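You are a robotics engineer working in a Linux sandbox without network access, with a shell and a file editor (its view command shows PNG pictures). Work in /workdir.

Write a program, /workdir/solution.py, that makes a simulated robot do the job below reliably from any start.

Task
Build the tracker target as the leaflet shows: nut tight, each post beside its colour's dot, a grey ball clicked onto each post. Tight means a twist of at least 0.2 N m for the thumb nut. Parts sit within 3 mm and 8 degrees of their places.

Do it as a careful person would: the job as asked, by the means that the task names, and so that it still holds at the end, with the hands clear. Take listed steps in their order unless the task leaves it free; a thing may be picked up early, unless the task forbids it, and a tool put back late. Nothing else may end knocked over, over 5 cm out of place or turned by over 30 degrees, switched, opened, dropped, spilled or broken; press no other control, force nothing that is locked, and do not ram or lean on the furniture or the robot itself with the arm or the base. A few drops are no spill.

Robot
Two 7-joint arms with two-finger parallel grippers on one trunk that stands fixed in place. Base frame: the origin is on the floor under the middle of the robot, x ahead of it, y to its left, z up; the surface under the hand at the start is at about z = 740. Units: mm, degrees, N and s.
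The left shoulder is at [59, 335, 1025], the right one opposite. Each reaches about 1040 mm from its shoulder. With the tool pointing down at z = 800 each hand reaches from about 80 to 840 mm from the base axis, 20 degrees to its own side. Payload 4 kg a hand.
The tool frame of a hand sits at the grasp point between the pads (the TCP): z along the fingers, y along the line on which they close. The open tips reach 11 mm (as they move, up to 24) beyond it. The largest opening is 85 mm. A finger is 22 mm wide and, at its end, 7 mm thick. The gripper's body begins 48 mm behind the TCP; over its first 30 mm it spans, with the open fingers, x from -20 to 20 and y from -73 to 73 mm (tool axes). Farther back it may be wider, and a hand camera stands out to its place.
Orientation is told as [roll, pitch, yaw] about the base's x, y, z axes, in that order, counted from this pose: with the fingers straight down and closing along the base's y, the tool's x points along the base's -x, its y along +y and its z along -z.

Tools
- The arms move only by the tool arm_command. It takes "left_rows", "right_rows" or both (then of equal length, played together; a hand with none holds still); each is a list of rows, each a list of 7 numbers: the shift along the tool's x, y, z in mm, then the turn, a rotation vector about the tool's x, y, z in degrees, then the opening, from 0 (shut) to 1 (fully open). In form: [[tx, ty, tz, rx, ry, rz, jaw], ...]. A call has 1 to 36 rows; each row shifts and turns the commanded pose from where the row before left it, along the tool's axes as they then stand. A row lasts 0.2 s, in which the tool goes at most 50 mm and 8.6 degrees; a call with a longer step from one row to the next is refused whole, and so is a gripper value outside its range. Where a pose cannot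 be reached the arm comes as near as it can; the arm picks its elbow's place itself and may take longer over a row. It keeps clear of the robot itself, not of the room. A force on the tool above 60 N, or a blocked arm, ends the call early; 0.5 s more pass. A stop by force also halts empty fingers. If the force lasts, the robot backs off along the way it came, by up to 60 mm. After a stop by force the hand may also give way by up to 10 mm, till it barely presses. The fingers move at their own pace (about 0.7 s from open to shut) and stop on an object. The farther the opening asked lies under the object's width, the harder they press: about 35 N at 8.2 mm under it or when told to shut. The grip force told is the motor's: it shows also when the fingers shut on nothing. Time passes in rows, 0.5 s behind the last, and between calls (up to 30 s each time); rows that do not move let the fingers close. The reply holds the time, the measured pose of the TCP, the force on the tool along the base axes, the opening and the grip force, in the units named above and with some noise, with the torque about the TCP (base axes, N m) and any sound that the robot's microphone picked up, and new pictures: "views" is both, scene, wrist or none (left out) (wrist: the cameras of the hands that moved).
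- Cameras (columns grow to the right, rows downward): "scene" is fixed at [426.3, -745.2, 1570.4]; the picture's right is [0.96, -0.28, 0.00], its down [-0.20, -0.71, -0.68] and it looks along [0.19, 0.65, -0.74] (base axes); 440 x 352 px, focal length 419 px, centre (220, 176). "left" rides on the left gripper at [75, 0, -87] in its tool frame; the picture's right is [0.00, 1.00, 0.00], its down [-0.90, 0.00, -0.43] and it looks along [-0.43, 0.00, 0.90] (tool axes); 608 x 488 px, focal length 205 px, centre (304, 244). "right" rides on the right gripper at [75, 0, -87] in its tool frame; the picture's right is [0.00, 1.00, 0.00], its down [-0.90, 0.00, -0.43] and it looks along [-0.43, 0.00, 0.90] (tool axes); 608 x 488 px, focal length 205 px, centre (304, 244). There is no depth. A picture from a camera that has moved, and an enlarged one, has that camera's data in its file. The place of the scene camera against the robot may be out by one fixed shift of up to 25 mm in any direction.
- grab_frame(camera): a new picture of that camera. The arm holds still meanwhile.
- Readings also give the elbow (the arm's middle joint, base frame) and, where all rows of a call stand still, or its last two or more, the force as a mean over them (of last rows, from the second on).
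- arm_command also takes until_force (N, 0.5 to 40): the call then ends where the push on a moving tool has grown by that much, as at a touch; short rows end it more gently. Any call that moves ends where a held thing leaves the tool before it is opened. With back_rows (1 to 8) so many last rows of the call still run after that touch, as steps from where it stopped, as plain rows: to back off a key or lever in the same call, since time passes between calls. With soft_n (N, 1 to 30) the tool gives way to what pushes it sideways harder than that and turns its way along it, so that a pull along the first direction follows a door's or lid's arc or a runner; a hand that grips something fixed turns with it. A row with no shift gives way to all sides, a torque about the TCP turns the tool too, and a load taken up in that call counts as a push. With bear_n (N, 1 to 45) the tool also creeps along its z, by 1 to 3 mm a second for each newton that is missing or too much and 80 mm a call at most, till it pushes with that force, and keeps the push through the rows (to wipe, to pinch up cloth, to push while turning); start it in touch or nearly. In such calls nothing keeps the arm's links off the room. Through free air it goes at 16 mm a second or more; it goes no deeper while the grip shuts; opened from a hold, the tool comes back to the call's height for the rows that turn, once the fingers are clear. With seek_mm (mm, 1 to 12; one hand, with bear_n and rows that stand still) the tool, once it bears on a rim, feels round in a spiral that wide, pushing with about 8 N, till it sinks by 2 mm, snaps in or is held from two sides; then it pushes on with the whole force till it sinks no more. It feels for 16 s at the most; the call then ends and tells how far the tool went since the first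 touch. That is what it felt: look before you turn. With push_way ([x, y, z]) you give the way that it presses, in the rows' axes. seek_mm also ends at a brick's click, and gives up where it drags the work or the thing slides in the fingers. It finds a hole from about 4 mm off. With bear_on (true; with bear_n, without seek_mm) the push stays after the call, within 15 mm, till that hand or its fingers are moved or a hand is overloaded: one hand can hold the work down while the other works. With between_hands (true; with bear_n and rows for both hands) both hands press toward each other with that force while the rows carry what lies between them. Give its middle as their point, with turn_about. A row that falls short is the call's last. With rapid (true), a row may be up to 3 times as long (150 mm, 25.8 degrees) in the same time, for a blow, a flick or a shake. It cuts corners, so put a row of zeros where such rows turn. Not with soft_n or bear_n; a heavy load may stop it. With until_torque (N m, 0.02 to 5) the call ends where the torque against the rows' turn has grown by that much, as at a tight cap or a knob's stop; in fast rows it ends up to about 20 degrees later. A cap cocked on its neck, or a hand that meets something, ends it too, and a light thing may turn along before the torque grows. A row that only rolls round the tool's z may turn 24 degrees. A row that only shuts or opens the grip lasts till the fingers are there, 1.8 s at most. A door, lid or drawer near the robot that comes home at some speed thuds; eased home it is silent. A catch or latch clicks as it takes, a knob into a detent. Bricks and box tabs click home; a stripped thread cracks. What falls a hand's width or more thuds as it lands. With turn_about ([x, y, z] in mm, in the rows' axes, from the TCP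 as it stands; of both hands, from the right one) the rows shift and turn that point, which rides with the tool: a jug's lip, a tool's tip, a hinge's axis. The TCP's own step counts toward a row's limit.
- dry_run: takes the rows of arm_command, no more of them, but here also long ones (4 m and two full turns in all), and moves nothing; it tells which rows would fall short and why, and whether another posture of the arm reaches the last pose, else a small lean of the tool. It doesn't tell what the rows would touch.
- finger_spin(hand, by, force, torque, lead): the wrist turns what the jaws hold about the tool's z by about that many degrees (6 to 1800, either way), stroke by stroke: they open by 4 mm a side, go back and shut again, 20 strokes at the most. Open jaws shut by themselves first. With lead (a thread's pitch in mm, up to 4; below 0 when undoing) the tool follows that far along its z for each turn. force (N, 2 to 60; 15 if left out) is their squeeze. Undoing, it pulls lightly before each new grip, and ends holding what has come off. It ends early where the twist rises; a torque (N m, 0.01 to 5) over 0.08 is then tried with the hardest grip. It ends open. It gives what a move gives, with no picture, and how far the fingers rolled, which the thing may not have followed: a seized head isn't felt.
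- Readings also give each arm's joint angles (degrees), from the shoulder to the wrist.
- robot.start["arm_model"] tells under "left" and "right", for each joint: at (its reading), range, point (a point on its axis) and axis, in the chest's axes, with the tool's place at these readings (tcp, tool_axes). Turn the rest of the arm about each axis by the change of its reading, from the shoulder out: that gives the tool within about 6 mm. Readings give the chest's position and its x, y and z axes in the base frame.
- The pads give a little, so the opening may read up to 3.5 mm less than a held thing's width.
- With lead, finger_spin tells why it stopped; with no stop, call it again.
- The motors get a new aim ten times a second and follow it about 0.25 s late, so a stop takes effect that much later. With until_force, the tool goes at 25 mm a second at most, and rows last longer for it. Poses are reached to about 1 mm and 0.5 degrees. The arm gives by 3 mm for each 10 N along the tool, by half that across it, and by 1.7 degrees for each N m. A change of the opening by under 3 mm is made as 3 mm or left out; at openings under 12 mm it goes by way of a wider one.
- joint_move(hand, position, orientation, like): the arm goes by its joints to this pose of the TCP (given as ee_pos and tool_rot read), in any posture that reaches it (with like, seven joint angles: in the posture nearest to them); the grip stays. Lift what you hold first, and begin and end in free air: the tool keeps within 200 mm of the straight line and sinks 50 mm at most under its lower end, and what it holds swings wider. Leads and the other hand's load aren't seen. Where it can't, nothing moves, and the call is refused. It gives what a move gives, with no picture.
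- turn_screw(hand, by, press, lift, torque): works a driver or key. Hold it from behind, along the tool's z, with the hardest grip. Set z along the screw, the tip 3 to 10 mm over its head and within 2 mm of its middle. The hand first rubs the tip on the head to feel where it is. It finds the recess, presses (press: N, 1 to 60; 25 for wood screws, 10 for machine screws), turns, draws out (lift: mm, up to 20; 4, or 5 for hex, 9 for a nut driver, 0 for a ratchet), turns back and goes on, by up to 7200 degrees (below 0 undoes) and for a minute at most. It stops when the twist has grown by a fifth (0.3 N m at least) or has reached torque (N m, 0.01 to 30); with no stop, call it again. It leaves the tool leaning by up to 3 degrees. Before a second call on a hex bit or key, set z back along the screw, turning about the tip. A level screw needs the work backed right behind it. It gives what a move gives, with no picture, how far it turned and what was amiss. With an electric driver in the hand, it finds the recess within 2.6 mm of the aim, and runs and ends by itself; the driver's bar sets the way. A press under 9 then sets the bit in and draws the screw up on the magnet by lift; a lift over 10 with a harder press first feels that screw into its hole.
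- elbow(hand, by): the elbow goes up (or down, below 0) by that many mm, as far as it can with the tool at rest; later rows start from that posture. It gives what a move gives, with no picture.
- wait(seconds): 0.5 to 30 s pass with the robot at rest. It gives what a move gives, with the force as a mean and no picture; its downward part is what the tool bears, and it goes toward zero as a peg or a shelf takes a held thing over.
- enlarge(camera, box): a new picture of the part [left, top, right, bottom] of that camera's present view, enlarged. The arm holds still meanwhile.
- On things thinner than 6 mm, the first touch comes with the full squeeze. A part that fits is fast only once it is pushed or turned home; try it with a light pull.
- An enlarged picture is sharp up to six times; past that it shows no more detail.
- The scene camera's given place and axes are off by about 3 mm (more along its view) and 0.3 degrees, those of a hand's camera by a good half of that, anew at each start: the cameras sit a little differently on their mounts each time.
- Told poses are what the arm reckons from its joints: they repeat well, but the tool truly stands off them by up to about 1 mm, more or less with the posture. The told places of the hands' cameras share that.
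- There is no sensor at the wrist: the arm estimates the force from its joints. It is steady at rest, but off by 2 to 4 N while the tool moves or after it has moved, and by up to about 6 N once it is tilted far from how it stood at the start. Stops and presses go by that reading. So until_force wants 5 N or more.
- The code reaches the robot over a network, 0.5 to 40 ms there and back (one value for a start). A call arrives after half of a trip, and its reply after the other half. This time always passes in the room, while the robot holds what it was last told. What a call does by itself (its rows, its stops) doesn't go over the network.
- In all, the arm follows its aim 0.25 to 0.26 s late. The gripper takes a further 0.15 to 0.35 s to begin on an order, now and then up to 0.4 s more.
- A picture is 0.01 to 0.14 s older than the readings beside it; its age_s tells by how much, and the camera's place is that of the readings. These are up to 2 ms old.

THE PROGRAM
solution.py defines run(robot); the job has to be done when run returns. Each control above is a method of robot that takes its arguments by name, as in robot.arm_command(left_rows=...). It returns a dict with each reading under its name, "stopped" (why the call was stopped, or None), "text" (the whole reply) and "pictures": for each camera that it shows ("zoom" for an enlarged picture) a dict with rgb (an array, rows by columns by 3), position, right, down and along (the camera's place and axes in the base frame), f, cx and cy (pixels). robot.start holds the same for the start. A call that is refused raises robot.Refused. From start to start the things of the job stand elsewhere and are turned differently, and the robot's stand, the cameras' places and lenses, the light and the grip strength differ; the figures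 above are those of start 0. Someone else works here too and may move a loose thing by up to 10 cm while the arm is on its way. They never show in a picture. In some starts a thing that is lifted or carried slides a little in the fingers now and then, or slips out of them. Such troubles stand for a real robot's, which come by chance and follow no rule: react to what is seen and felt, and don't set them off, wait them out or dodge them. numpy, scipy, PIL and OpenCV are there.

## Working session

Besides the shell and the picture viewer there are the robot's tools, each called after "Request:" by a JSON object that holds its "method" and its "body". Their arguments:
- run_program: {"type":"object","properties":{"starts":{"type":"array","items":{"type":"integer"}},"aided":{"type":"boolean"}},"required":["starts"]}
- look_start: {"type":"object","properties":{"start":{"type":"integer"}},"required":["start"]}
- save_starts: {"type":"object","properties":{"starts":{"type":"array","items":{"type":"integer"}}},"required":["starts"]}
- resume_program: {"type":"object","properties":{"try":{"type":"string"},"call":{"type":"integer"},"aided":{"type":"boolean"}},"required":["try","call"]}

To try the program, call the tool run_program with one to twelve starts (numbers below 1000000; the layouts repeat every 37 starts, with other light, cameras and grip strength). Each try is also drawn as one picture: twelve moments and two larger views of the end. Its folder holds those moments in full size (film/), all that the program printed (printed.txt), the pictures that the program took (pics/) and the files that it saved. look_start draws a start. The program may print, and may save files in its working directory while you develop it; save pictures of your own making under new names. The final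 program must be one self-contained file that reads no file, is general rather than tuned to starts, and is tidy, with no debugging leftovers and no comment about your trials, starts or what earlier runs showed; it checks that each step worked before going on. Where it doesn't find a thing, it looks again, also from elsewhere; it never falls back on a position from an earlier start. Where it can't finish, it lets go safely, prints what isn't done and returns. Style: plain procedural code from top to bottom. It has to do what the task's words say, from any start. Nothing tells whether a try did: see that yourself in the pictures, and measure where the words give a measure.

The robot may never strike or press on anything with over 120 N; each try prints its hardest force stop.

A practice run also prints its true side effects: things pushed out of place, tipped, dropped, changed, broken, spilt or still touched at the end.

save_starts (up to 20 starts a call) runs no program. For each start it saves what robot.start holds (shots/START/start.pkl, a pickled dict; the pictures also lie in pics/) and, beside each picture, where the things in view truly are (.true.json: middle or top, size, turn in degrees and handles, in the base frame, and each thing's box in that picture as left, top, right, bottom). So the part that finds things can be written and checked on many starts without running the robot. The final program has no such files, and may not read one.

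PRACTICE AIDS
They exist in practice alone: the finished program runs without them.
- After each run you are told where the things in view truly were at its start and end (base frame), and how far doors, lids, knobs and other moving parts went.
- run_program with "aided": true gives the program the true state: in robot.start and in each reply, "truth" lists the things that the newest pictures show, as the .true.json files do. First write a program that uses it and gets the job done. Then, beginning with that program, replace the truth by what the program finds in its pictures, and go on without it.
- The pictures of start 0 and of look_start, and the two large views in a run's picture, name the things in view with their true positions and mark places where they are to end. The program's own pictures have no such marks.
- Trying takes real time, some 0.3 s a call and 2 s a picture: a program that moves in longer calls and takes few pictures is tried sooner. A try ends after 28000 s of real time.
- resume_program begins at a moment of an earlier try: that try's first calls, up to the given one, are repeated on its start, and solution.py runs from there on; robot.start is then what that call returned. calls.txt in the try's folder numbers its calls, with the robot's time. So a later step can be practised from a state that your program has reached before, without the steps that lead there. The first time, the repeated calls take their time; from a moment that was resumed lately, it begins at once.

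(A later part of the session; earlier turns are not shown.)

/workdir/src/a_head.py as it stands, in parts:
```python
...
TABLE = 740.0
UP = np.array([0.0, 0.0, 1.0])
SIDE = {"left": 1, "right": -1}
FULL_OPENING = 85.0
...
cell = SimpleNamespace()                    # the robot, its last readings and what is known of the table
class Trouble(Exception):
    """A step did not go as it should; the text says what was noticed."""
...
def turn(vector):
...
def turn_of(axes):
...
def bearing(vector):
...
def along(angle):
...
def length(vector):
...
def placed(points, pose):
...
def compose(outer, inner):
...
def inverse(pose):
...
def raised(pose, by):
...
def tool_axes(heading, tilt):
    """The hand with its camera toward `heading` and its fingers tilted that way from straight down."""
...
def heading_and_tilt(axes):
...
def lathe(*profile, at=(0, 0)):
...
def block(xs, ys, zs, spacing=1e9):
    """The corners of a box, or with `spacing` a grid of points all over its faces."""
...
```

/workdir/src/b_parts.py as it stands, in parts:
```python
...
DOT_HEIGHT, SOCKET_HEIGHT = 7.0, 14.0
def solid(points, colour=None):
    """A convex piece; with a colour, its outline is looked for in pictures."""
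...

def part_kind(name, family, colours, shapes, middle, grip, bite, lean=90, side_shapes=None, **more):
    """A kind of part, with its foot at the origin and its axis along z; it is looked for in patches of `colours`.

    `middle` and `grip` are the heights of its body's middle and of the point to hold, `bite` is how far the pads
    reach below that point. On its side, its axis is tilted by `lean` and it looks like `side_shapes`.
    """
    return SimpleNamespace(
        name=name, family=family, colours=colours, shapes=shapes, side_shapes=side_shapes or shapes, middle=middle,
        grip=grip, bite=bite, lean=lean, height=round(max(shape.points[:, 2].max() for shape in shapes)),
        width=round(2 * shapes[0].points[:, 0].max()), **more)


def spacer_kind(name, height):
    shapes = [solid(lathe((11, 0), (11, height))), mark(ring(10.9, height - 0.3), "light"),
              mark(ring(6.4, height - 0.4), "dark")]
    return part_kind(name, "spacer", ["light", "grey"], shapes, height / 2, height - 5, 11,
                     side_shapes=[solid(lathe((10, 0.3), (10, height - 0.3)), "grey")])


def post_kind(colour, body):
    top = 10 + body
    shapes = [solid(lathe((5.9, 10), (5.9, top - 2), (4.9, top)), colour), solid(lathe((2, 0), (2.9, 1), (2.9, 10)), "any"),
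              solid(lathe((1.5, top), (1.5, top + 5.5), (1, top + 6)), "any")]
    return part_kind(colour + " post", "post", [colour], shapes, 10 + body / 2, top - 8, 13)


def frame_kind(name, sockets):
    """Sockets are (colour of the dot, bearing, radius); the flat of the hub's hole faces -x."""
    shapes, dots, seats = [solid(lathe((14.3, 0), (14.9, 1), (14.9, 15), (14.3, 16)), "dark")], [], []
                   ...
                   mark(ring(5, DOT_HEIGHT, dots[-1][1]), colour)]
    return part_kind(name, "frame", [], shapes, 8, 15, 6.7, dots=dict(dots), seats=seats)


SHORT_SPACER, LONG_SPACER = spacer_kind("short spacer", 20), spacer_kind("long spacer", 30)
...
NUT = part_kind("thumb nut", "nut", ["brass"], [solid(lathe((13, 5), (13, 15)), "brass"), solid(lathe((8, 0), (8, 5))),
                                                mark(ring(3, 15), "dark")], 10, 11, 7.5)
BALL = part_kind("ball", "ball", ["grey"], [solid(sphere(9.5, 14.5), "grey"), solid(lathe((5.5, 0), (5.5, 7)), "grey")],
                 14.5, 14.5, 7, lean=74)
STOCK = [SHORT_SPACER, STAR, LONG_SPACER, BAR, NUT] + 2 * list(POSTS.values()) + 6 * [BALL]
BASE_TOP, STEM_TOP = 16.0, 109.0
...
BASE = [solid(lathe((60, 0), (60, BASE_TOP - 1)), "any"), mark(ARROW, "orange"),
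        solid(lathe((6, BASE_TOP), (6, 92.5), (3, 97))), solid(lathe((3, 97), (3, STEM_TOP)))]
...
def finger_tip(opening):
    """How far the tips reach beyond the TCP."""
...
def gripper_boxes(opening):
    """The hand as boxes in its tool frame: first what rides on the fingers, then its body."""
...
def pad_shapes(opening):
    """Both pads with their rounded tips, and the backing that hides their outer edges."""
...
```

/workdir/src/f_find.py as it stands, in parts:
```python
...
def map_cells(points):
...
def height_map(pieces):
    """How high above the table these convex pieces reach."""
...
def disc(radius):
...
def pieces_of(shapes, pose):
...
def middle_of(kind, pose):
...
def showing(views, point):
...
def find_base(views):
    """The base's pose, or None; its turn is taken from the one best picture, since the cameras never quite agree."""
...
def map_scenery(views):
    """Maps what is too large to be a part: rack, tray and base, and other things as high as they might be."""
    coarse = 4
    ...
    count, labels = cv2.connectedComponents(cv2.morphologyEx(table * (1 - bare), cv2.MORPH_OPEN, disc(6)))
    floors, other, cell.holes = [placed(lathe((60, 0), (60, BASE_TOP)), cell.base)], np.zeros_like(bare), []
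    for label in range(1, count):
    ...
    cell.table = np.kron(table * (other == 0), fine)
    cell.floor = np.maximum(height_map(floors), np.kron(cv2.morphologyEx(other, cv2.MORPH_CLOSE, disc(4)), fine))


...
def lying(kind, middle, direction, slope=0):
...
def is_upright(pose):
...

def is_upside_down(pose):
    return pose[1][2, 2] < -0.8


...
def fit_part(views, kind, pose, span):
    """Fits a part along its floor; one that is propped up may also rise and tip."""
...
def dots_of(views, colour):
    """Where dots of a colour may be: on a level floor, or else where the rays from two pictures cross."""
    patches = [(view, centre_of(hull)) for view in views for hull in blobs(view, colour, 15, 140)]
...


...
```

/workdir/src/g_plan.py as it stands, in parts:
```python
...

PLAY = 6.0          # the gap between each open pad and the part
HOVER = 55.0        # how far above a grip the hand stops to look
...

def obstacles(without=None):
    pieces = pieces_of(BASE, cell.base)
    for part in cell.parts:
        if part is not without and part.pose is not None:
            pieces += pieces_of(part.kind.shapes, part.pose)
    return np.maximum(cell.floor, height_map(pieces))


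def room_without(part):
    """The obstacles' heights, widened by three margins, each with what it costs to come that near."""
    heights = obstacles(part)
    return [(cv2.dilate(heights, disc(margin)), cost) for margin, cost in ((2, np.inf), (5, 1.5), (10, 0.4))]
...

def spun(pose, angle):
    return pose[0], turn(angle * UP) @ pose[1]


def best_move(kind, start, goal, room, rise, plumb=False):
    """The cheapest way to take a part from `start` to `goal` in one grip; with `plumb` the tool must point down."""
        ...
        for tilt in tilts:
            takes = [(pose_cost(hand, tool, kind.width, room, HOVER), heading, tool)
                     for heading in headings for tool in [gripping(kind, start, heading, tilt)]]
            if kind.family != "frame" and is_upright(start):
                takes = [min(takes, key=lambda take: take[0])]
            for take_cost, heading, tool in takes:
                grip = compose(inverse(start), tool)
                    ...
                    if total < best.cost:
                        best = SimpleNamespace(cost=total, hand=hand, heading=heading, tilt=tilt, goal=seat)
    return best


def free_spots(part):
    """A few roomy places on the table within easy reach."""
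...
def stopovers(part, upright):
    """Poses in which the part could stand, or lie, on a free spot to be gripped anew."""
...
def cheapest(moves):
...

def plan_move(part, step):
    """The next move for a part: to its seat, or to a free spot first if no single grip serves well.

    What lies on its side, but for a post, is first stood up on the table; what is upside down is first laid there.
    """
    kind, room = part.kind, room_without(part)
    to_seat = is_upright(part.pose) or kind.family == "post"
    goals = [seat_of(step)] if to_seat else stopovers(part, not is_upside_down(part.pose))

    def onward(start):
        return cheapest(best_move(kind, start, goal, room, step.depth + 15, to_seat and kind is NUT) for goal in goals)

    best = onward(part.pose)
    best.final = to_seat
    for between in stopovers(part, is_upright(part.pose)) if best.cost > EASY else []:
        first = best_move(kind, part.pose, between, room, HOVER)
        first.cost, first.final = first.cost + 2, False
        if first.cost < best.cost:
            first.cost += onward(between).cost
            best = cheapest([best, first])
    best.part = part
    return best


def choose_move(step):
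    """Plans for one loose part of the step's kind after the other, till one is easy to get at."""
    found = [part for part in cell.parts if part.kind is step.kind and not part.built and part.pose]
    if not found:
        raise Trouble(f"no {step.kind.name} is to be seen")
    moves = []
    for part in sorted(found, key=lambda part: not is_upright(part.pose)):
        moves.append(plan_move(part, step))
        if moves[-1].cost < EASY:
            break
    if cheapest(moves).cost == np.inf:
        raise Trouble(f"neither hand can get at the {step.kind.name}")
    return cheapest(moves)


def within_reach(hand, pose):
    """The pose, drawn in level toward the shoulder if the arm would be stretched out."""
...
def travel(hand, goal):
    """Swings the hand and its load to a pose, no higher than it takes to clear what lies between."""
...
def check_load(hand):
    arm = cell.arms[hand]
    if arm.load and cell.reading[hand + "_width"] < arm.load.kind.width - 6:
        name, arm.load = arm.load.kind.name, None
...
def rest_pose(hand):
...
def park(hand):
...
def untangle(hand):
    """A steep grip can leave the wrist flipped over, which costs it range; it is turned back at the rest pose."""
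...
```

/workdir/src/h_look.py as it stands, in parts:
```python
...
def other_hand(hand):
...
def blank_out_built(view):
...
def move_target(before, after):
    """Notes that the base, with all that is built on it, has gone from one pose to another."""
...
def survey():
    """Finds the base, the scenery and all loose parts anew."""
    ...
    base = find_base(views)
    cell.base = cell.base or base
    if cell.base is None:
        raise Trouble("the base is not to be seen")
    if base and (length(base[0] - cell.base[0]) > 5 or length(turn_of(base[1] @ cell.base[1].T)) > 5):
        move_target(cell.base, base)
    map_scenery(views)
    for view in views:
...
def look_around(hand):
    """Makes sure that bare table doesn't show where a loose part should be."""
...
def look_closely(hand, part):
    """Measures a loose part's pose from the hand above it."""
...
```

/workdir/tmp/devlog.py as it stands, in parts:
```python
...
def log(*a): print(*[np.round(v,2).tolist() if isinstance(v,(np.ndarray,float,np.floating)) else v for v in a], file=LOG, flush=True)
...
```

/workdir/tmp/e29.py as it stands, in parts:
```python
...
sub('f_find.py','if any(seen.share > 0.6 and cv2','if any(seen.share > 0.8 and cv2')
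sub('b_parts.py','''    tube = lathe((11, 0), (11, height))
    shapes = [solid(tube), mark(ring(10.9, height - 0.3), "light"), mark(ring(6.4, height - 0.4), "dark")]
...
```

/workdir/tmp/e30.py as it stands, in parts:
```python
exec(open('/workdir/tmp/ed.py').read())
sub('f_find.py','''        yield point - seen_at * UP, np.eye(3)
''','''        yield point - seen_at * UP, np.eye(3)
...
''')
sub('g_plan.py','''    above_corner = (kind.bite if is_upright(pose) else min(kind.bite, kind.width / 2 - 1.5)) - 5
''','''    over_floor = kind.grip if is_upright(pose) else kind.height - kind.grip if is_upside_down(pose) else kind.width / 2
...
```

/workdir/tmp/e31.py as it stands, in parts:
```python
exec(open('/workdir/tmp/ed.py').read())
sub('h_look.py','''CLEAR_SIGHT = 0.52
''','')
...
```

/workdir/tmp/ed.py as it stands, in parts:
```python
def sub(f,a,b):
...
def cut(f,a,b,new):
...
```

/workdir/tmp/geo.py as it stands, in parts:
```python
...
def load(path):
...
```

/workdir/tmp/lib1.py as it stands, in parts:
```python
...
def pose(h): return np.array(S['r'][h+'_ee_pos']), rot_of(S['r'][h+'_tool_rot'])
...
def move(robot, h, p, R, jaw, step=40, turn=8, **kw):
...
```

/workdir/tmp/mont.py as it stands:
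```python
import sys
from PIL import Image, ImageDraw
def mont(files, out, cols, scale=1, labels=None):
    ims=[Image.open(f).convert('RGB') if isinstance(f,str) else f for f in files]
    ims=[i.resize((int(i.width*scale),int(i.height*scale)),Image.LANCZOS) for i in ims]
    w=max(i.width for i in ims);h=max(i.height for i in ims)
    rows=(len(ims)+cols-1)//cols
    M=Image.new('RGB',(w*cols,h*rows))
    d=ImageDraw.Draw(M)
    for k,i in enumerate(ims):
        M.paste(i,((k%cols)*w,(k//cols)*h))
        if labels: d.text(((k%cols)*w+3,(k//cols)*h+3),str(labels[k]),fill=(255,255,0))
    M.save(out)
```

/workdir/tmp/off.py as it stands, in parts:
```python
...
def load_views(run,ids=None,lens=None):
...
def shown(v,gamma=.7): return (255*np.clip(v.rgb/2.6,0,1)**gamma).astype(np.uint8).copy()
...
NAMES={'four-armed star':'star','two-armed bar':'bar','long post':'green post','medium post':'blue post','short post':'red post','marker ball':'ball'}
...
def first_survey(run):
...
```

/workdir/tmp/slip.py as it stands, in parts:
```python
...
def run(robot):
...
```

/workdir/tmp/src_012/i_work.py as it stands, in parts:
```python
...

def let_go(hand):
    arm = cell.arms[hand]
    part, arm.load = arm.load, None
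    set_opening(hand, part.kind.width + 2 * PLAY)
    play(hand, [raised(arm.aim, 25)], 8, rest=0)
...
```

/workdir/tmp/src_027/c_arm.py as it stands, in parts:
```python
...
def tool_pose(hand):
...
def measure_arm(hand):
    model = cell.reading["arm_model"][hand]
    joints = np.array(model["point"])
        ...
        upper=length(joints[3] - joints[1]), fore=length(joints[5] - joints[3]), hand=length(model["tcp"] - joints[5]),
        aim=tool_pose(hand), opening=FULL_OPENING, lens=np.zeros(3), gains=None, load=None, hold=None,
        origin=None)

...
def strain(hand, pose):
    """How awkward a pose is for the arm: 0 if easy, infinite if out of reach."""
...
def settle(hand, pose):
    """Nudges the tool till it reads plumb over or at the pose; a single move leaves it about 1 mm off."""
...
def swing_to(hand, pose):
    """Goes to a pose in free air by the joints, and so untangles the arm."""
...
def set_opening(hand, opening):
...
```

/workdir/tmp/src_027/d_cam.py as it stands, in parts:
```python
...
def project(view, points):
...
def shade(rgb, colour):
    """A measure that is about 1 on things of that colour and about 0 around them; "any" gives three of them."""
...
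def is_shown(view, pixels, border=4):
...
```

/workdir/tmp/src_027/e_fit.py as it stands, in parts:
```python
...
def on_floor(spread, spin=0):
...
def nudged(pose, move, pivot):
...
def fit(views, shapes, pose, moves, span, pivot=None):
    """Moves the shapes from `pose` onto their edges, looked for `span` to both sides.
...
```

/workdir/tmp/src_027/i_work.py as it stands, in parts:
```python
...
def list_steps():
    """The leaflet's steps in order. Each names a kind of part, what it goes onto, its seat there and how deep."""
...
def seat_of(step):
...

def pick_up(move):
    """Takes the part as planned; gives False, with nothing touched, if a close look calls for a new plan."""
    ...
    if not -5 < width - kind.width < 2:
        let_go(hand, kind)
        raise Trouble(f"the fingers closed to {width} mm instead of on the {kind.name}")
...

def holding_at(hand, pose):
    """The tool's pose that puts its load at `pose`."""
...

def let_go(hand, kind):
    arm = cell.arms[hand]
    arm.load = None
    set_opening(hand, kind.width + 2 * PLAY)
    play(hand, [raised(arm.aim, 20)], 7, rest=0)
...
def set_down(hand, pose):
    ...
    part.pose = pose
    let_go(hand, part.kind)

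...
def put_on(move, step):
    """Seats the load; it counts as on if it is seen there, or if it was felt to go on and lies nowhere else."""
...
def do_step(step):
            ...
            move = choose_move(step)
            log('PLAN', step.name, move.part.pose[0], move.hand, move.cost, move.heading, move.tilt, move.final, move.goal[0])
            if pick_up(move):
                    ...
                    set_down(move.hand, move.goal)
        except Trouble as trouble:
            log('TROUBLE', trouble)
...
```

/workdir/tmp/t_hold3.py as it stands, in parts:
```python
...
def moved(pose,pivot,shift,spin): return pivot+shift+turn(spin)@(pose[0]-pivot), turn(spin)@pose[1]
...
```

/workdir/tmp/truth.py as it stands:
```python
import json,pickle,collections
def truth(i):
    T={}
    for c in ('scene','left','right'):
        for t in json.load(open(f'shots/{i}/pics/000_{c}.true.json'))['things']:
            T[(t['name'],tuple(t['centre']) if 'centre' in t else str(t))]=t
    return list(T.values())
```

View /workdir/tmp/a.png

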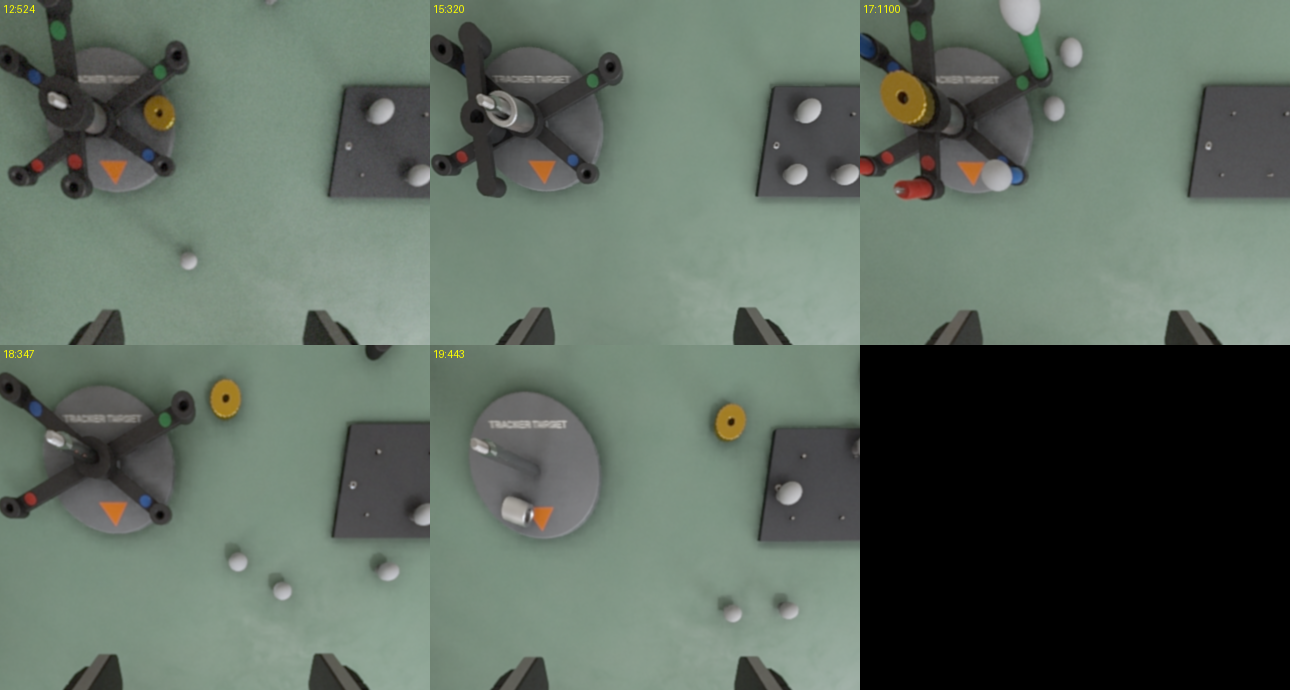

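```bash
cd /workdir; cat > tmp/surv.py <<'E'
exec(open('/workdir/tmp/off.py').read())
import time,re
_log=log; log=lambda *a:None
def surveys(run):
    """ids of the views of each survey"""
    D=pickle.load(open(f'/workdir/runs/{run}/views.pkl','rb')); ids=[d['id'] for d in D if abs(d['pic']['f']/D[0]['pic']['f']-1)<.12 and d['reading'][d['hand']+'_width']>80 and d['reading'][d['hand']+'_ee_pos'][2]>960]
    return [ids[i:i+15] for i in range(0,len(ids)-14,15)]
def truth_at(run,i):
    T=pickle.load(open(f'/workdir/runs/{run}/truth.pkl','rb')); last={}
    for k in sorted(T):
        if k<=i:
            for t in T[k]:
                if any(n in t['name'] for n in ('star','bar','spacer','nut')): last[NAMES.get(t['name'],t['name'])]=t
    return last
def state(run,k,nbuilt):
    V,lens=first_survey(run); cell.base=find_base(V)
    cell.reading=pickle.load(open(f"/workdir/shots/{int(run.split('start')[1])%37}/start.pkl",'rb'))
    arms={h:measure_arm(h) for h in SIDE}
    V=load_views(run,surveys(run)[k]); cell.base=find_base(V) or cell.base; map_scenery(V); cell.arms=arms
    cell.parts=[SimpleNamespace(kind=kind,pose=None,built=False) for kind in STOCK]; steps=list_steps()
    for s in steps[:nbuilt]:
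        s.part=next(p for p in cell.parts if p.kind is s.kind and not p.built); s.part.pose=seat_of(s); s.part.built=True
    for v in V: blank_out_built(v)
    return V,steps
E
cat > tmp/t1.py <<'E'
exec(open('/workdir/tmp/surv.py').read())
V,steps=state('029_start19',1,0); t=truth_at('029_start19',V[-1].id)['short spacer']; _log(t)
ims=[]
c=np.array(t['centre'])
for v in showing(V,c)[:6]:
    u=project(v,c); box=[int(x) for x in (*(u-70),*(u+70))]
    for im in (shown(v,.6), (np.clip(shade(v.rgb,'grey')/2.2,0,1)*255).astype(np.uint8)):
        ims.append(Image.fromarray(im).convert('RGB').crop(box).resize((210,210),Image.BICUBIC))
mont(ims[::2]+ims[1::2],'/workdir/tmp/a.png',len(ims)//2,1,list(range(len(ims))))
for d in range(90,270,30):
    s=fit_part(V,SHORT_SPACER,lying(SHORT_SPACER,np.array([*c[:2],767.]),d),5); f=fit(showing(V,c),[solid(SHORT_SPACER.shapes[0].points,'any')],s.pose,on_floor(3,10),3); _log(d,s.share,middle_of(s.kind,s.pose),bearing(s.pose[1][:,2]),f.share)
v=showing(V,c)[2]
for nm,p in (('base',cell.base[0]+[10,-35,16]),('sp',c+[0,0,10]),('rack',cell.holes[0]+[12,20,10])):
    _log(nm,[np.round(shade(w.rgb[int(project(w,p)[1]),int(project(w,p)[0])],'grey'),2).item() for w in V if is_shown(w,project(w,p))])
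E
python tmp/t1.py
```

```text
{'name': 'short spacer', 'centre': [640.0, -28.0, 766.0], 'size': [22.0, 22.0, 20.0], 'yaw': -21.0, 'tilt': 90, 'foot_top_z': [752.0, 781.0]}
90 0.72 [640.6, -27.79, 767.0] 71.84 0.86
120 0.49 [641.01, -28.95, 767.0] 119.49 0.59
150 0.68 [638.76, -29.82, 767.0] 153.95 0.67
180 0.67 [639.75, -30.1, 767.0] 161.21 0.68
210 0.6 [640.75, -28.43, 767.0] -140.53 0.7
240 0.7 [639.61, -29.75, 767.0] -113.18 0.86
base [1.2200000286102295, 0.9900000095367432, 1.2699999809265137]
sp [1.850000023841858]
rack [1.7000000476837158, 1.9700000286102295, 1.7999999523162842, 1.7799999713897705, 1.440000057220459]
```

View /workdir/tmp/a.png

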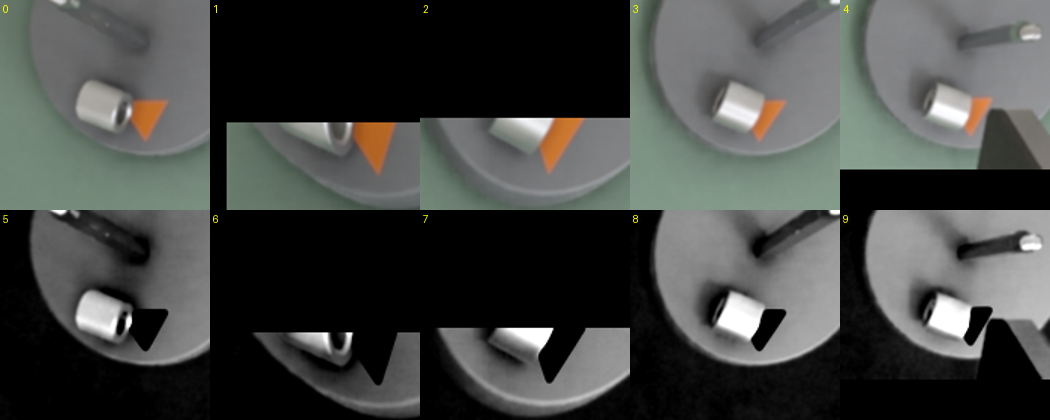

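```bash
cd /workdir; cat > tmp/e32.py <<'E'
exec(open('/workdir/tmp/ed.py').read())
# holds
sub('b_parts.py','''def part_kind(name, family, colours, shapes, middle, grip, bite, lean=90, side_shapes=None, **more):''','''def part_kind(name, family, colours, shapes, middle, grip, bite, knobs, lean=90, side_shapes=None, **more):''')
sub('b_parts.py','''    reach below that point. On its side, its axis is tilted by `lean` and it looks like `side_shapes`.
''','''    reach below that point. `knobs` are the cylinders (middle, diameter, length) by which it can be pinched at need.
    On its side, its axis is tilted by `lean` and it looks like `side_shapes`.
''')
sub('b_parts.py','''        grip=grip, bite=bite, lean=lean, height''','''        grip=grip, bite=bite, knobs=knobs, lean=lean, height''')
sub('b_parts.py','''height / 2, height - 5, 11,
''','''height / 2, height - 5, 11, [(height / 2 * UP, 22, height)],
''')
sub('b_parts.py','10 + body / 2, top - 8, 13)','10 + body / 2, top - 8, 13,\n                     [(z * UP, 12, body) for z in (15, 10 + body / 2, top - 7)])')
sub('b_parts.py','''    return part_kind(name, "frame", [], shapes, 8, 15, 6.7, dots''','''    knobs = [(8 * UP, 30, 16)] + [(seat - SOCKET_HEIGHT / 2 * UP, 18, SOCKET_HEIGHT) for _, seat in seats]
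    return part_kind(name, "frame", [], shapes, 8, 15, 6.7, knobs, dots''')
sub('b_parts.py','10, 11, 7.5)','10, 11, 7.5, [(10 * UP, 26, 15)])')
sub('b_parts.py','14.5, 14.5, 7, lean=74','14.5, 14.5, 7, [(14.5 * UP, 19, 19)], lean=74')

cut('g_plan.py','PLAY = 6.0','def spun(','''PLAY, NARROW_PLAY = 6.0, 3.0        # the gap between each open pad and the part, as a rule and in a tight place
HOVER = 55.0                        # how far above a grip the hand stops to look
EASY = 4.0                          # the cost up to which a move is taken without looking for a better one
HEADROOM = TABLE + 34               # the target's arms stay above this level


def obstacles(without=None, under=np.inf):
    """The heights of all but one part; what hangs in the air above the level `under` is left out."""
    pieces = pieces_of(BASE, cell.base)
    for part in cell.parts:
        if part is not without and part.pose is not None:
            pieces += pieces_of(part.kind.shapes, part.pose)
    return np.maximum(cell.floor, height_map([piece for piece in pieces if piece[:, 2].min() < under]))


def room_without(part):
    """The obstacles' heights, widened by three margins, each with what it costs to come that near."""
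    heights = obstacles(part)
    return [(cv2.dilate(heights, disc(margin)), cost) for margin, cost in ((2, np.inf), (5, 1.5), (10, 0.4))]


@cache
def hand_points(width, play=PLAY):
    """Points all over the hand, opened for a part of that width."""
    opening = min(width + 2 * play, FULL_OPENING)
    tip = finger_tip(opening)
    points = [shape.points[::3] for shape in pad_shapes(opening) if shape.colour]
    for xs, ys, zs in gripper_boxes(opening):
        if zs[1] > -25:
            points.append(block(xs, ys, (zs[0], min(zs[1], tip - 5)), 5))
        else:
            points.append(block(*[np.add(sorted(sides), (-3, 3)) for sides in (xs, ys, zs)], 10))
    return np.vstack(points) + (finger_tip(width) - tip) * UP


def touches(points, heights):
    return (points[:, 2] < TABLE + 1 + heights[map_cells(points)]).any()


def is_covered(kind, pose, heights):
    """Whether something reaches over a part, so that it can't be lifted straight up."""
    pieces = pieces_of(kind.shapes, pose)
    footprint = height_map(pieces)
    return (heights[footprint > 0] > footprint[footprint > 0] + 6.0).mean() > 0.04


def pose_cost(hand, tool, width, room, rise):
    """What it costs to hold a part at this pose of the tool, coming straight down from `rise` above."""
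    cost = max(strain(hand, tool), strain(hand, raised(tool, rise)))
    if cost < np.inf:
        points = placed(hand_points(width), tool)
        cost += next((price for heights, price in room if touches(points, heights)), 0)
    return cost


def pinching(point, width, bite, axes, tilt):
    """The tool's pose for holding a point between the pads' lower corners, which reach `bite` below it."""
    sine = abs(np.sin(np.radians(tilt)))
    inward = np.clip((bite - 5) / (sine + 0.3), 0, 6)
    behind_tips = 5 + (bite - 5 - inward * sine) / np.cos(np.radians(tilt))
    return point - axes @ [(inward - 6) * (1 if tilt >= 0 else -1), 0, finger_tip(width) - behind_tips], axes


def gripping(kind, pose, heading, tilt):
    """The tool's pose for taking a part that stands or lies at `pose`."""
    axes, bite = tool_axes(heading, tilt), min(kind.bite, kind.width / 2 - 1.5)
    if is_upright(pose):
        axes, bite = pose[1] @ tool_axes(heading - bearing(pose[1][:, 0]), tilt), kind.bite
    return pinching(placed(kind.grip * UP, pose), kind.width, bite, axes, tilt)


def drawn_back(tool, by):
    """The tool's pose moved level, away from where the hand is heading."""
    return tool[0] - by * along(heading_and_tilt(tool[1])[0]), tool[1]


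''')
sub('g_plan.py','''            takes = [(pose_cost(hand, tool, kind.width, room, HOVER), heading, tool)
''','''            takes = [(pose_cost(hand, tool, kind.width, room, HOVER), tool)
''')
sub('g_plan.py','for take_cost, heading, tool in takes:','for take_cost, tool in takes:')
sub('g_plan.py','best = SimpleNamespace(cost=total, hand=hand, heading=heading, tilt=tilt, goal=seat)','best = SimpleNamespace(cost=total, hand=hand, grip=grip, goal=seat)')
cut('g_plan.py','def plan_move(','def within_reach(','''def plan_move(part, step):
    """The next move for a part: to its seat, or to a free spot first if no single grip serves well.

    What lies on its side, but for a post, is first stood up on the table.
    """
    kind, room = part.kind, room_without(part)
    if is_covered(kind, part.pose, obstacles(part)) or not (is_upright(part.pose) or is_lying(kind, part.pose)):
        return cheapest([])
    to_seat = is_upright(part.pose) or kind.family == "post"
    goals = [seat_of(step)] if to_seat else stopovers(part, True)

    def onward(start):
        return cheapest(best_move(kind, start, goal, room, step.depth + 15, to_seat and kind is NUT) for goal in goals)

    best = onward(part.pose)
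    best.aim = "seat" if to_seat else "stopover"
    for between in stopovers(part, is_upright(part.pose)) if best.cost > EASY else []:
        first = best_move(kind, part.pose, between, room, HOVER)
        first.cost, first.aim = first.cost + 2, "stopover"
        if first.cost < best.cost:
            first.cost += onward(between).cost
            best = cheapest([best, first])
    best.part, best.width, best.play, best.back = part, kind.width, PLAY, 0
    return best


def pinches(part):
    """All ways to pinch a part by one of its knobs: the tool's pose, the width held and how poor a hold it is."""
    axis = part.pose[1][:, 2]
    for centre, diameter, extent in part.kind.knobs:
        if abs(axis[2]) > 0.8 or part.kind is BALL:
            ways = [(heading, diameter) for heading in np.arange(0, 360, 15) + bearing(part.pose[1][:, 0])]
        else:
            ways = [(bearing(axis) + angle, extent if angle % 180 else diameter) for angle in range(0, 360, 90)]
        for (heading, width), tilt, bite in product(ways, range(-20, 61, 10), (6, 3.5)):
            if width < 35:
                tool = pinching(placed(centre, part.pose), width, bite, tool_axes(heading, tilt), tilt)
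                yield tool, width, (tilt / 60) ** 2 + (6 - bite) / 2 + length(centre[:2]) / 60


def plan_rescue(part):
    """Any way to get a part onto a free spot, if need be from the side and from under the target's arms.

    One that is upside down is, if possible, let go leaning over so far that it settles right way up.
    """
    kind, others, spots = part.kind, obstacles(part), free_spots(part)
    high, low = (cv2.dilate(obstacles(None, level), disc(1)) for level in (np.inf, HEADROOM))
    covered, best = is_covered(kind, part.pose, others), cheapest([])
    for (tool, width, poorness), hand, back in product(pinches(part), SIDE, (0, 45)):
        outside, (heading, tilt) = drawn_back(tool, back), heading_and_tilt(tool[1])
        turns_over = part.pose[1][2, 2] < -0.8 and tilt > 45 and (kind is NUT or abs(tool[1][:, 1] @ part.pose[1][:, 0]) < 0.3)
        cost = poorness + back / 20 - 20 * turns_over + max(strain(hand, tool), strain(hand, raised(outside, HOVER)))
        if cost >= best.cost or (covered and not back):
            continue
        points = placed(hand_points(width, NARROW_PLAY), tool)
        way_in = np.vstack([points + share * (outside[0] - tool[0]) for share in np.linspace(0, 1, 2 + back // 6)])
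        if touches(way_in[-len(points):], high) or touches(way_in, low) or touches(way_in[way_in[:, 2] > HEADROOM], high):
            continue
        grip = compose(inverse(part.pose), tool)
        if is_covered(kind, compose(outside, inverse(grip)), others):
            continue
        for spot in spots:
            axes = tool_axes(bearing(spot - cell.arms[hand].shoulder), tilt - 115 * turns_over) @ grip[1].T
            body = np.vstack(pieces_of(kind.shapes, (np.zeros(3), axes)))
            goal = spot - [*body.mean(0)[:2], body[:, 2].min()], axes
            total = cost + pose_cost(hand, raised(compose(goal, grip), 2), width, [(others, np.inf)], HOVER)
            if total < best.cost:
                best = SimpleNamespace(cost=total, hand=hand, grip=grip, goal=goal, aim="rescue", part=part, width=width,
                                       play=NARROW_PLAY, back=back)
    return best


def choose_move(step):
    """Plans for the loose parts of the step's kind, first for those that the growing target will crowd."""
    found = [part for part in cell.parts if part.kind is step.kind and not part.built and part.pose]
    if not found:
        raise Trouble(f"no {step.kind.name} is to be seen")
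    moves = []
    for part in sorted(found, key=lambda part: (not is_crowded(part), not is_upright(part.pose))):
        moves.append(plan_move(part, step))
        if moves[-1].cost == np.inf and is_crowded(part):
            moves[-1] = plan_rescue(part)
        if moves[-1].cost < (np.inf if is_crowded(part) else EASY):
            return moves[-1]
    best = cheapest(moves if cheapest(moves).cost < np.inf else map(plan_rescue, found))
    if best.cost == np.inf:
        raise Trouble(f"neither hand can get at the {step.kind.name}")
    return best


def is_crowded(part):
    return length((part.pose[0] - cell.base[0])[:2]) < 140


''')
sub('f_find.py','''def is_upside_down(pose):
    return pose[1][2, 2] < -0.8
''','''def is_lying(kind, pose):
    return kind.family != "frame" and abs(pose[1][2, 2]) < 0.6
''')
E
python tmp/e32.py
cat > tmp/t_mc.py <<'E'
exec(open('/workdir/tmp/off.py').read())
import time
_log=log; log=lambda *a:None
def setup(b,nbuilt):
    s=pickle.load(open(f'/workdir/shots/0/start.pkl','rb')); cell.reading=s; cell.arms={h:measure_arm(h) for h in SIDE}
    cell.base=b=(np.array([*b,740.]),np.eye(3))
    cell.floor=height_map([placed(lathe((60,0),(60,16)),b),placed(block((-65,35),(220,380),(0,14)),b),placed(block((-65,35),(-380,-220),(0,8)),b)])
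    cell.table=np.zeros_like(cell.floor); cell.table[100:800,250:1350]=1
    cell.parts=[SimpleNamespace(kind=kind,pose=None,built=False) for kind in STOCK]; steps=list_steps()
    for s in steps[:nbuilt]:
        s.part=next(p for p in cell.parts if p.kind is s.kind and not p.built); s.part.pose=seat_of(s); s.part.built=True
    return steps[nbuilt]
def sample(rng,kind,lie):
    low=obstacles(None,HEADROOM); high=obstacles()
    while True:
        r=rng.uniform(25,115); c=cell.base[0]+r*along(rng.uniform(0,360))+(16*UP if r<60 else 0)
        pose=lying(kind,c+kind.width/2*UP,rng.uniform(90,270) if kind.family=='spacer' else rng.uniform(0,360)) if lie else (c,np.eye(3))
        f=height_map(pieces_of(kind.shapes,pose)); m=f>0
        if (low[m]>c[2]-740).any(): continue
        if (high[(f>35)]>35).any(): continue
        return pose,r
if __name__=='__main__':
  rng=np.random.default_rng(int(sys.argv[1])); N=int(sys.argv[2])
  for nb,lie in eval(sys.argv[3]):
    res=[]; t0=time.time()
    for i in range(N):
        step=setup((rng.choice([575,625,675]),rng.choice([-145,-45,5])),nb); kind=step.kind
        part=next(p for p in cell.parts if p.kind is kind and not p.built); part.pose,r=sample(rng,kind,lie)
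        room=room_without(part); d=part.pose[0]-cell.base[0]
        m=plan_rescue(part)
        ok0=not is_covered(kind,part.pose,obstacles(part)) and min(best_move(kind,part.pose,g,room,HOVER).cost for g in stopovers(part,not lie)[::6 if lie else 2])<np.inf
        res.append((r<60,ok0,ok0 or m.cost<np.inf,round(r),round(bearing(d))))
    R=np.array(res)
    _log(kind.name,'lying' if lie else 'upright','base n/std/resc',R[R[:,0]==1].shape[0],R[R[:,0]==1,1:3].sum(0),'table',R[R[:,0]==0].shape[0],R[R[:,0]==0,1:3].sum(0),round((time.time()-t0)/N,1),R[R[:,2]==0,3:].tolist())
E
(python tmp/t_mc.py 1 24 "[(2,0),(2,1),(4,0),(4,1)]" > tmp/o1.txt 2>&1 &  python tmp/t_mc.py 2 24 "[(7,1),(9,1),(14,0),(14,1)]" > tmp/o2.txt 2>&1; wait); cat tmp/o1.txt tmp/o2.txt
```

```text
long spacer upright base n/std/resc 5 [3, 3] table 19 [12, 17] 1.2 [[49, -90], [83, -53], [90, -59], [54, -111]]
long spacer lying base n/std/resc 7 [1, 3] table 17 [13, 14] 0.6 [[79, -21], [37, 159], [44, -47], [76, 128], [74, -70], [39, -154], [33, 4]]
thumb nut upright base n/std/resc 11 [0, 3] table 13 [8, 11] 0.9 [[81, 42], [27, 24], [50, -162], [77, -12], [30, 76], [30, -130], [31, 29], [50, -63], [36, -70], [44, -80]]
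thumb nut lying base n/std/resc 5 [0, 0] table 19 [9, 12] 0.5 [[86, 68], [87, -59], [90, -54], [58, -167], [40, -89], [105, -34], [58, -50], [96, -111], [40, -101], [48, -85], [112, -4], [90, -159]]
blue post lying base n/std/resc 9 [0, 0] table 15 [4, 8] 0.4 [[52, -96], [91, 87], [86, 163], [54, -21], [35, -29], [71, -170], [34, 43], [78, -70], [40, 53], [27, -107], [71, -37], [75, -8], [99, 49], [51, -60], [44, 161], [42, 121]]
red post lying base n/std/resc 6 [0, 0] table 18 [6, 8] 0.6 [[103, -86], [80, 15], [60, 147], [74, -66], [74, 122], [57, -120], [76, 2], [52, -146], [72, -98], [91, -57], [31, -108], [89, 99], [29, -95], [42, -165], [80, 115], [105, -28]]
ball upright base n/std/resc 5 [0, 0] table 19 [14, 16] 1.2 [[57, 32], [91, 21], [45, -38], [90, 38], [74, 112], [58, 88], [58, -40], [33, -97]]
ball lying base n/std/resc 11 [0, 0] table 13 [3, 7] 1.5 [[30, 169], [80, 42], [43, -52], [86, -98], [48, 75], [45, -88], [82, -6], [43, -172], [47, -32], [54, -12], [55, -105], [84, -40], [48, 81], [83, 27], [59, 107], [76, -66], [29, -142]]
```

```bash
cd /workdir; sed -e 's/r=rng.uniform(25,115)/r=rng.uniform(*RR)/' -e 's/^def setup/RR=eval(os.environ.get("RR","(25,115)"))\ndef setup/' -i tmp/t_mc.py
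sed -i 's/product(pinches(part), SIDE, (0, 45))/product(pinches(part), SIDE, (0,))/' src/g_plan.py
(RR="(114,135)" python tmp/t_mc.py 1 30 "[(2,1),(4,0),(4,1),(7,1)]" > tmp/o1.txt 2>&1 &  RR="(114,135)" python tmp/t_mc.py 2 30 "[(9,1),(14,0),(14,1)]" > tmp/o2.txt 2>&1; wait); cat tmp/o1.txt tmp/o2.txt
```

```text
long spacer lying base n/std/resc 0 [0, 0] table 30 [26, 30] 0.6 []
thumb nut upright base n/std/resc 0 [0, 0] table 30 [30, 30] 1.2 []
thumb nut lying base n/std/resc 0 [0, 0] table 30 [25, 27] 0.5 [[114, -68], [115, 27], [124, -63]]
blue post lying base n/std/resc 0 [0, 0] table 30 [29, 30] 0.5 []
red post lying base n/std/resc 0 [0, 0] table 30 [25, 27] 0.5 [[114, 48], [134, 13], [130, 15]]
ball upright base n/std/resc 0 [0, 0] table 30 [30, 30] 1.0 []
ball lying base n/std/resc 0 [0, 0] table 30 [27, 28] 2.0 [[132, 17], [127, -30]]
```

```bash
cd /workdir; cat > tmp/e33.py <<'E'
exec(open('/workdir/tmp/ed.py').read())
cut('g_plan.py','HEADROOM = ','def room_without','''

def obstacles(without=None):
    pieces = pieces_of(BASE, cell.base)
    for part in cell.parts:
        if part is not without and part.pose is not None:
            pieces += pieces_of(part.kind.shapes, part.pose)
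    return np.maximum(cell.floor, height_map(pieces))


''')
cut('g_plan.py','def drawn_back','def spun(','')
sub('g_plan.py','''def pose_cost(hand, tool, width, room, rise):''','''def pose_cost(hand, tool, width, room, rise, play=PLAY):''')
sub('g_plan.py','''placed(hand_points(width), tool)
        cost += next((price for heights, price in room if touches(points, heights)), 0)''','''placed(hand_points(width, play), tool)
        where = map_cells(points)
        cost += next((price for heights, price in room if (points[:, 2] < TABLE + 1 + heights[where]).any()), 0)''')
cut('g_plan.py','def touches','def is_covered','')
sub('g_plan.py','''    if is_covered(kind, part.pose, obstacles(part)) or not (is_upright(part.pose) or is_lying(kind, part.pose)):''','''    if is_covered(part) or not (is_upright(part.pose) or is_lying(kind, part.pose)):''')
cut('g_plan.py','def is_covered','def pose_cost','''def is_covered(part):
    """Whether something reaches over a part, so that it can't be lifted straight up."""
    own = height_map(pieces_of(part.kind.shapes, part.pose))
    return (obstacles(part)[own > 0] > own[own > 0] + 6.0).mean() > 0.04


def is_crowded(part):
    return length((part.pose[0] - cell.base[0])[:2]) < 140


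''')
sub('g_plan.py','best.part, best.width, best.play, best.back = part, kind.width, PLAY, 0','best.part, best.width, best.play = part, kind.width, PLAY')
cut('g_plan.py','def plan_rescue(','def within_reach(','''def plan_rescue(part):
    """Any way to get a part onto a free spot; one that is upside down is let go leaning so that it settles upright."""
    room, spots, best = [(cv2.dilate(obstacles(), disc(1)), np.inf)], free_spots(part), cheapest([])
    for (tool, width, poorness), hand in product([] if is_covered(part) else pinches(part), SIDE):
        grip, tilt = compose(inverse(part.pose), tool), heading_and_tilt(tool[1])[1]
        turns_over = part.pose[1][2, 2] < -0.8 and tilt > 45 and abs(grip[1][0, 1]) < 0.3
        cost = poorness - 20 * turns_over + pose_cost(hand, tool, width, room, HOVER, NARROW_PLAY)
        for spot in spots if cost < best.cost else []:
            axes = tool_axes(bearing(spot - cell.arms[hand].shoulder), tilt - 115 * turns_over) @ grip[1].T
            body = np.vstack(pieces_of(part.kind.shapes, (np.zeros(3), axes)))
            goal = spot - [*body.mean(0)[:2], body[:, 2].min()], axes
            total = cost + pose_cost(hand, raised(compose(goal, grip), 2), width, room, HOVER, NARROW_PLAY)
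            if total < best.cost:
                best = SimpleNamespace(cost=total, hand=hand, grip=grip, goal=goal, aim="rescue", part=part, width=width,
                                       play=NARROW_PLAY)
    return best


def plan_shift(part):
    """A way to free a part from under the target's arms, by holding the target at its top.

    It is tipped if the part lies on its base, so that the part slides off, and then set down a little way off.
    """
    middle = middle_of(part.kind, part.pose)
    toward = bearing(middle - cell.base[0])
    angles = np.r_[0:TIP + 1:4, TIP:-1:-4] if length((middle - cell.base[0])[:2]) < 62 else [0]
    path = [nudged(cell.base, np.r_[0, 0, 0, angle * along(toward + 90)], cell.base[0] + 60 * along(toward)) for angle in angles]
    loose = [piece for other in cell.parts if other.pose and not other.built and other is not part
             for piece in pieces_of(other.kind.shapes, other.pose)]
    around = cv2.dilate(np.maximum(scenery(), height_map(loose)), disc(4))
    target = np.vstack(pieces_of(BASE, cell.base) + [piece for other in cell.parts if other.built
                                                     for piece in pieces_of(other.kind.shapes, other.pose)])
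    places = [cell.home + SHIFT * along(angle) for angle in range(0, 360, 15)]
    places = [place for place in places if not any(
        (moved[:, 2] < TABLE + around[map_cells(moved)]).any()
        for share in (0.3, 0.65, 1) for moved in [target + share * (place - cell.base[0])])]
    place = max(places + [cell.base[0]], key=lambda place: length((place - middle)[:2]))
    path += [raised(cell.base, 8), (place + 8 * UP, cell.base[1]), (place, cell.base[1])]
    has_nut = any(other.kind is NUT and other.built for other in cell.parts)
    point, width = (STEM_TOP - 1.5, NUT.width) if has_nut else (STEM_TOP - 4, 6)
    room, best = room_without(None), cheapest([])
    for hand, heading, tilt in product(SIDE if is_crowded(part) else [], range(-180, 180, 15), range(-10, 31, 10)):
        tool = pinching(placed(point * UP, cell.base), width, 5.5, tool_axes(heading, tilt), tilt)
        grip = compose(inverse(cell.base), tool)
        cost = pose_cost(hand, tool, width, room, HOVER) + max(strain(hand, compose(pose, grip)) for pose in path)
        if cost < best.cost:
            best = SimpleNamespace(cost=cost, hand=hand, grip=grip, path=path, width=width, aim="shift")
    return best


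def choose_move(step):
    """Plans for the loose parts of the step's kind, first for those that the growing target will crowd."""
    found = [part for part in cell.parts if part.kind is step.kind and not part.built and part.pose]
    if not found:
        raise Trouble(f"no {step.kind.name} is to be seen")
    for plan in (lambda part: plan_move(part, step), plan_rescue, plan_shift):
        moves = []
        for part in sorted(found, key=lambda part: (not is_crowded(part), not is_upright(part.pose))):
            moves.append(plan(part))
            if moves[-1].cost < (np.inf if is_crowded(part) else EASY):
                break
        if cheapest(moves).cost < np.inf:
            return cheapest(moves)
    raise Trouble(f"neither hand can get at the {step.kind.name}")


''')
sub('g_plan.py','''EASY = 4.0                          # the cost up to which a move is taken without looking for a better one
''','''EASY = 4.0                          # the cost up to which a move is taken without looking for a better one
TIP, SHIFT = 40, 42.0               # how far the target may be tipped, and moved from its place, to free a part
''')
# the base is no longer part of the fixed scenery
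sub('f_find.py','''    floors, other, cell.holes = [placed(lathe((60, 0), (60, BASE_TOP)), cell.base)], np.zeros_like(bare), []''','''    floors, other, cell.holes = [], np.zeros_like(bare), []''')
sub('f_find.py','''    cell.floor = np.maximum(height_map(floors), np.kron(cv2.morphologyEx(other, cv2.MORPH_CLOSE, disc(4)), fine))
''','''    cell.scenery = np.maximum(height_map(floors), np.kron(cv2.morphologyEx(other, cv2.MORPH_CLOSE, disc(4)), fine))
    cell.floor = np.maximum(cell.scenery, height_map([placed(lathe((60, 0), (60, BASE_TOP)), cell.base)]))
''')
sub('g_plan.py','np.maximum(scenery(), height_map(loose))','np.maximum(cell.scenery, height_map(loose))')
sub('h_look.py','''    cell.base = cell.base or base
    if cell.base is None:
        raise Trouble("the base is not to be seen")
''','''    if cell.base is None:
        if base is None:
            raise Trouble("the base is not to be seen")
        cell.base, cell.home = base, base[0]
''')
sub('c_arm.py','load=None, hold=None,\n        origin=None)','load=None, hold=None,\n        held_width=0, play=0, origin=None)')
sub('g_plan.py','arm.load.kind.width - 6','arm.held_width - 6')
cut('i_work.py','def pick_up(','def holding_at','''def close_on(hand, tool, width, name):
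    """Comes down on a thing from above and shuts the fingers on it."""
    play(hand, [raised(tool, 30)], rest=2)
    settle(hand, raised(tool, 30))
    if play(hand, [tool], 5, until_force=8)["stopped"]:
        play(hand, [raised(tool, HOVER)])
        raise Trouble(f"the fingers met something on their way to the {name}")
    closed_to = set_opening(hand, 0)
    if not -5 < closed_to - width < 2:
        let_go(hand)
        raise Trouble(f"the fingers closed to {closed_to} mm instead of on the {name}")


def reach_over(hand, tool, width, gap):
    park(other_hand(hand))
    untangle(hand)
    arm = cell.arms[hand]
    arm.held_width = width
    arm.opening = arm.release = width + 2 * gap
    travel(hand, raised(tool, HOVER))


def pick_up(move):
    """Takes the part as planned; gives False, with nothing touched, if a close look calls for a new plan."""
    hand, part = move.hand, move.part
    arm, planned = cell.arms[hand], compose(part.pose, move.grip)
    reach_over(hand, planned, move.width, move.play)
    look_around(hand)
    look_closely(hand, part)
    tool = compose(part.pose, move.grip)
    if length(tool[0] - planned[0]) > 8 or length(turn_of(tool[1] @ planned[1].T)) > 12 or np.isinf(
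            pose_cost(hand, tool, move.width, room_without(part), HOVER, move.play)):
        return False
    close_on(hand, tool, move.width, part.kind.name)
    arm.load, arm.hold, arm.origin, part.pose = part, compose(inverse(tool_pose(hand)), part.pose), part.pose, None
    arm.hold[0][1] = inverse(move.grip)[0][1]
    play(hand, [raised(tool, 14)], 4, rest=0)
    play(hand, [raised(tool, HOVER)], 12)
    check_load(hand)
    return True


def shift_target(move):
    hand, planned = move.hand, cell.base
    reach_over(hand, compose(planned, move.grip), move.width, PLAY)
    close_on(hand, compose(planned, move.grip), move.width, "target")
    play(hand, [compose(pose, move.grip) for pose in move.path], 6)
    move_target(planned, move.path[-1])
    let_go(hand)


''')
sub('c_arm.py','held_width=0, play=0,','held_width=0, release=FULL_OPENING,')
sub('i_work.py','''def let_go(hand, kind):
    arm = cell.arms[hand]
    arm.load = None
    set_opening(hand, kind.width + 2 * PLAY)''','''def let_go(hand):
    arm = cell.arms[hand]
    arm.load = None
    set_opening(hand, arm.release)''')
sub('i_work.py','let_go(hand, part.kind)','let_go(hand)')
sub('i_work.py','let_go(hand, kind)','let_go(hand)')
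cut('i_work.py',"            log('PLAN'","        except Trouble as trouble:",'''            log('PLAN', step.name, move.aim, move.hand, move.cost, *(heading_and_tilt((cell.base if move.aim == 'shift' else move.part.pose)[1] @ move.grip[1])), *([move.path[-1][0], len(move.path)] if move.aim == 'shift' else [move.part.pose[0], move.goal[0]]))
            if move.aim == "shift":
                shift_target(move)
                cell.stale = True
            elif pick_up(move):
                if move.aim == "seat":
                    put_on(move, step)
                else:
                    set_down(move.hand, move.goal)
                    cell.stale = move.aim == "rescue"
''')
E
python tmp/e33.py; python - <<'E'
import pickle
s=pickle.load(open('/workdir/shots/12/start.pkl','rb'))
print({k:(v if k!='arm_model' else '...') for k,v in s.items() if k not in('pictures','text','truth')}.keys())
import numpy as np
def conv(x):
    return {k:conv(v) for k,v in x.items()} if isinstance(x,dict) else (x.tolist() if isinstance(x,np.ndarray) else x)
open('/workdir/tmp/armmodel.py','w').write('\nARM_MODEL = '+repr(conv(s['arm_model']))+'\n')
E
cat > tmp/resume_lib.py <<'E'

class Proxy:
    def __init__(self, robot):
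        self.r = robot; self.start = dict(robot.start); self.start.setdefault('arm_model', ARM_MODEL)
        self.start['pictures'] = {h: robot.grab_frame(camera=h)['pictures'][h] for h in SIDE}
        self.start.update({k: v for k, v in robot.wait(seconds=0.5).items() if k != 'pictures'})
    def __getattr__(self, n): return getattr(self.r, n)
def resume(robot, built):
    cell.robot = Proxy(robot); cell.reading = cell.robot.start
    cell.arms = {hand: measure_arm(hand) for hand in SIDE}
    cell.parts = [SimpleNamespace(kind=kind, pose=None, built=False) for kind in STOCK]
    cell.base, cell.floor, cell.surveys, cell.stale = None, None, 0, True
    steps = list_steps()
    for hand in SIDE:
        p, a = tool_pose(hand); play(hand, [(np.array([*p[:2], max(p[2], 1000)]), a)]); swing_to(hand, rest_pose(hand))
    cell.base = BASE0; cell.home = BASE0[0]
    for i in built:
        s = steps[i]; s.part = next(p for p in cell.parts if p.kind is s.kind and not p.built); s.part.pose = seat_of(s); s.part.built = True
    return steps
E
cat tmp/armmodel.py tmp/resume_lib.py > tmp/r1.py; cat >> tmp/r1.py <<'E'
BASE0 = (np.array([625., 5, 740]), turn(6 * UP))
def run(robot):
    steps = resume(robot, range(4))
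    survey()
    for k in range(3):
        m = choose_move(steps[4]); log('PLAN', m.aim, m.hand, m.cost)
        if m.aim != 'shift': break
        hand = m.hand
        log(*heading_and_tilt(cell.base[1] @ m.grip[1]), m.path[-1][0], len(m.path))
        reach_over(hand, compose(cell.base, m.grip), m.width, PLAY); close_on(hand, compose(cell.base, m.grip), m.width, 'target')
        for i in range(0, len(m.path), 2):
            play(hand, [compose(p, m.grip) for p in m.path[i:i + 2]], 6)
            t = robot.grab_frame(camera='scene')['truth']
            log('T', i, cell.reading[hand + '_wrist_torque'], [(x['name'][:5], x['centre'], x['tilt']) for x in t if 'nut' in x['name'] or 'star' in x['name']])
        move_target(cell.base, m.path[-1]); let_go(hand); survey()
E
tmp/mk.sh tmp/r1.py; sed -n '520,523p' runs/029_start12/calls.txt | cut -c1-80
```

```text
dict_keys(['stopped', 'time', 'left_ee_pos', 'left_tool_rot', 'left_force', 'left_wrist_torque', 'left_width', 'left_grasp_force', 'left_joint angles', 'left_elbow', 'right_ee_pos', 'right_tool_rot', 'right_force', 'right_wrist_torque', 'right_width', 'right_grasp_force', 'right_joint angles', 'right_elbow', 'chest position', 'chest axes', 'arm_model'])
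1626 solution.py
520 1316.8 s enlarge
521 1319.0 s arm_command
522 1319.0 s enlarge
523 1323.5 s arm_command
```

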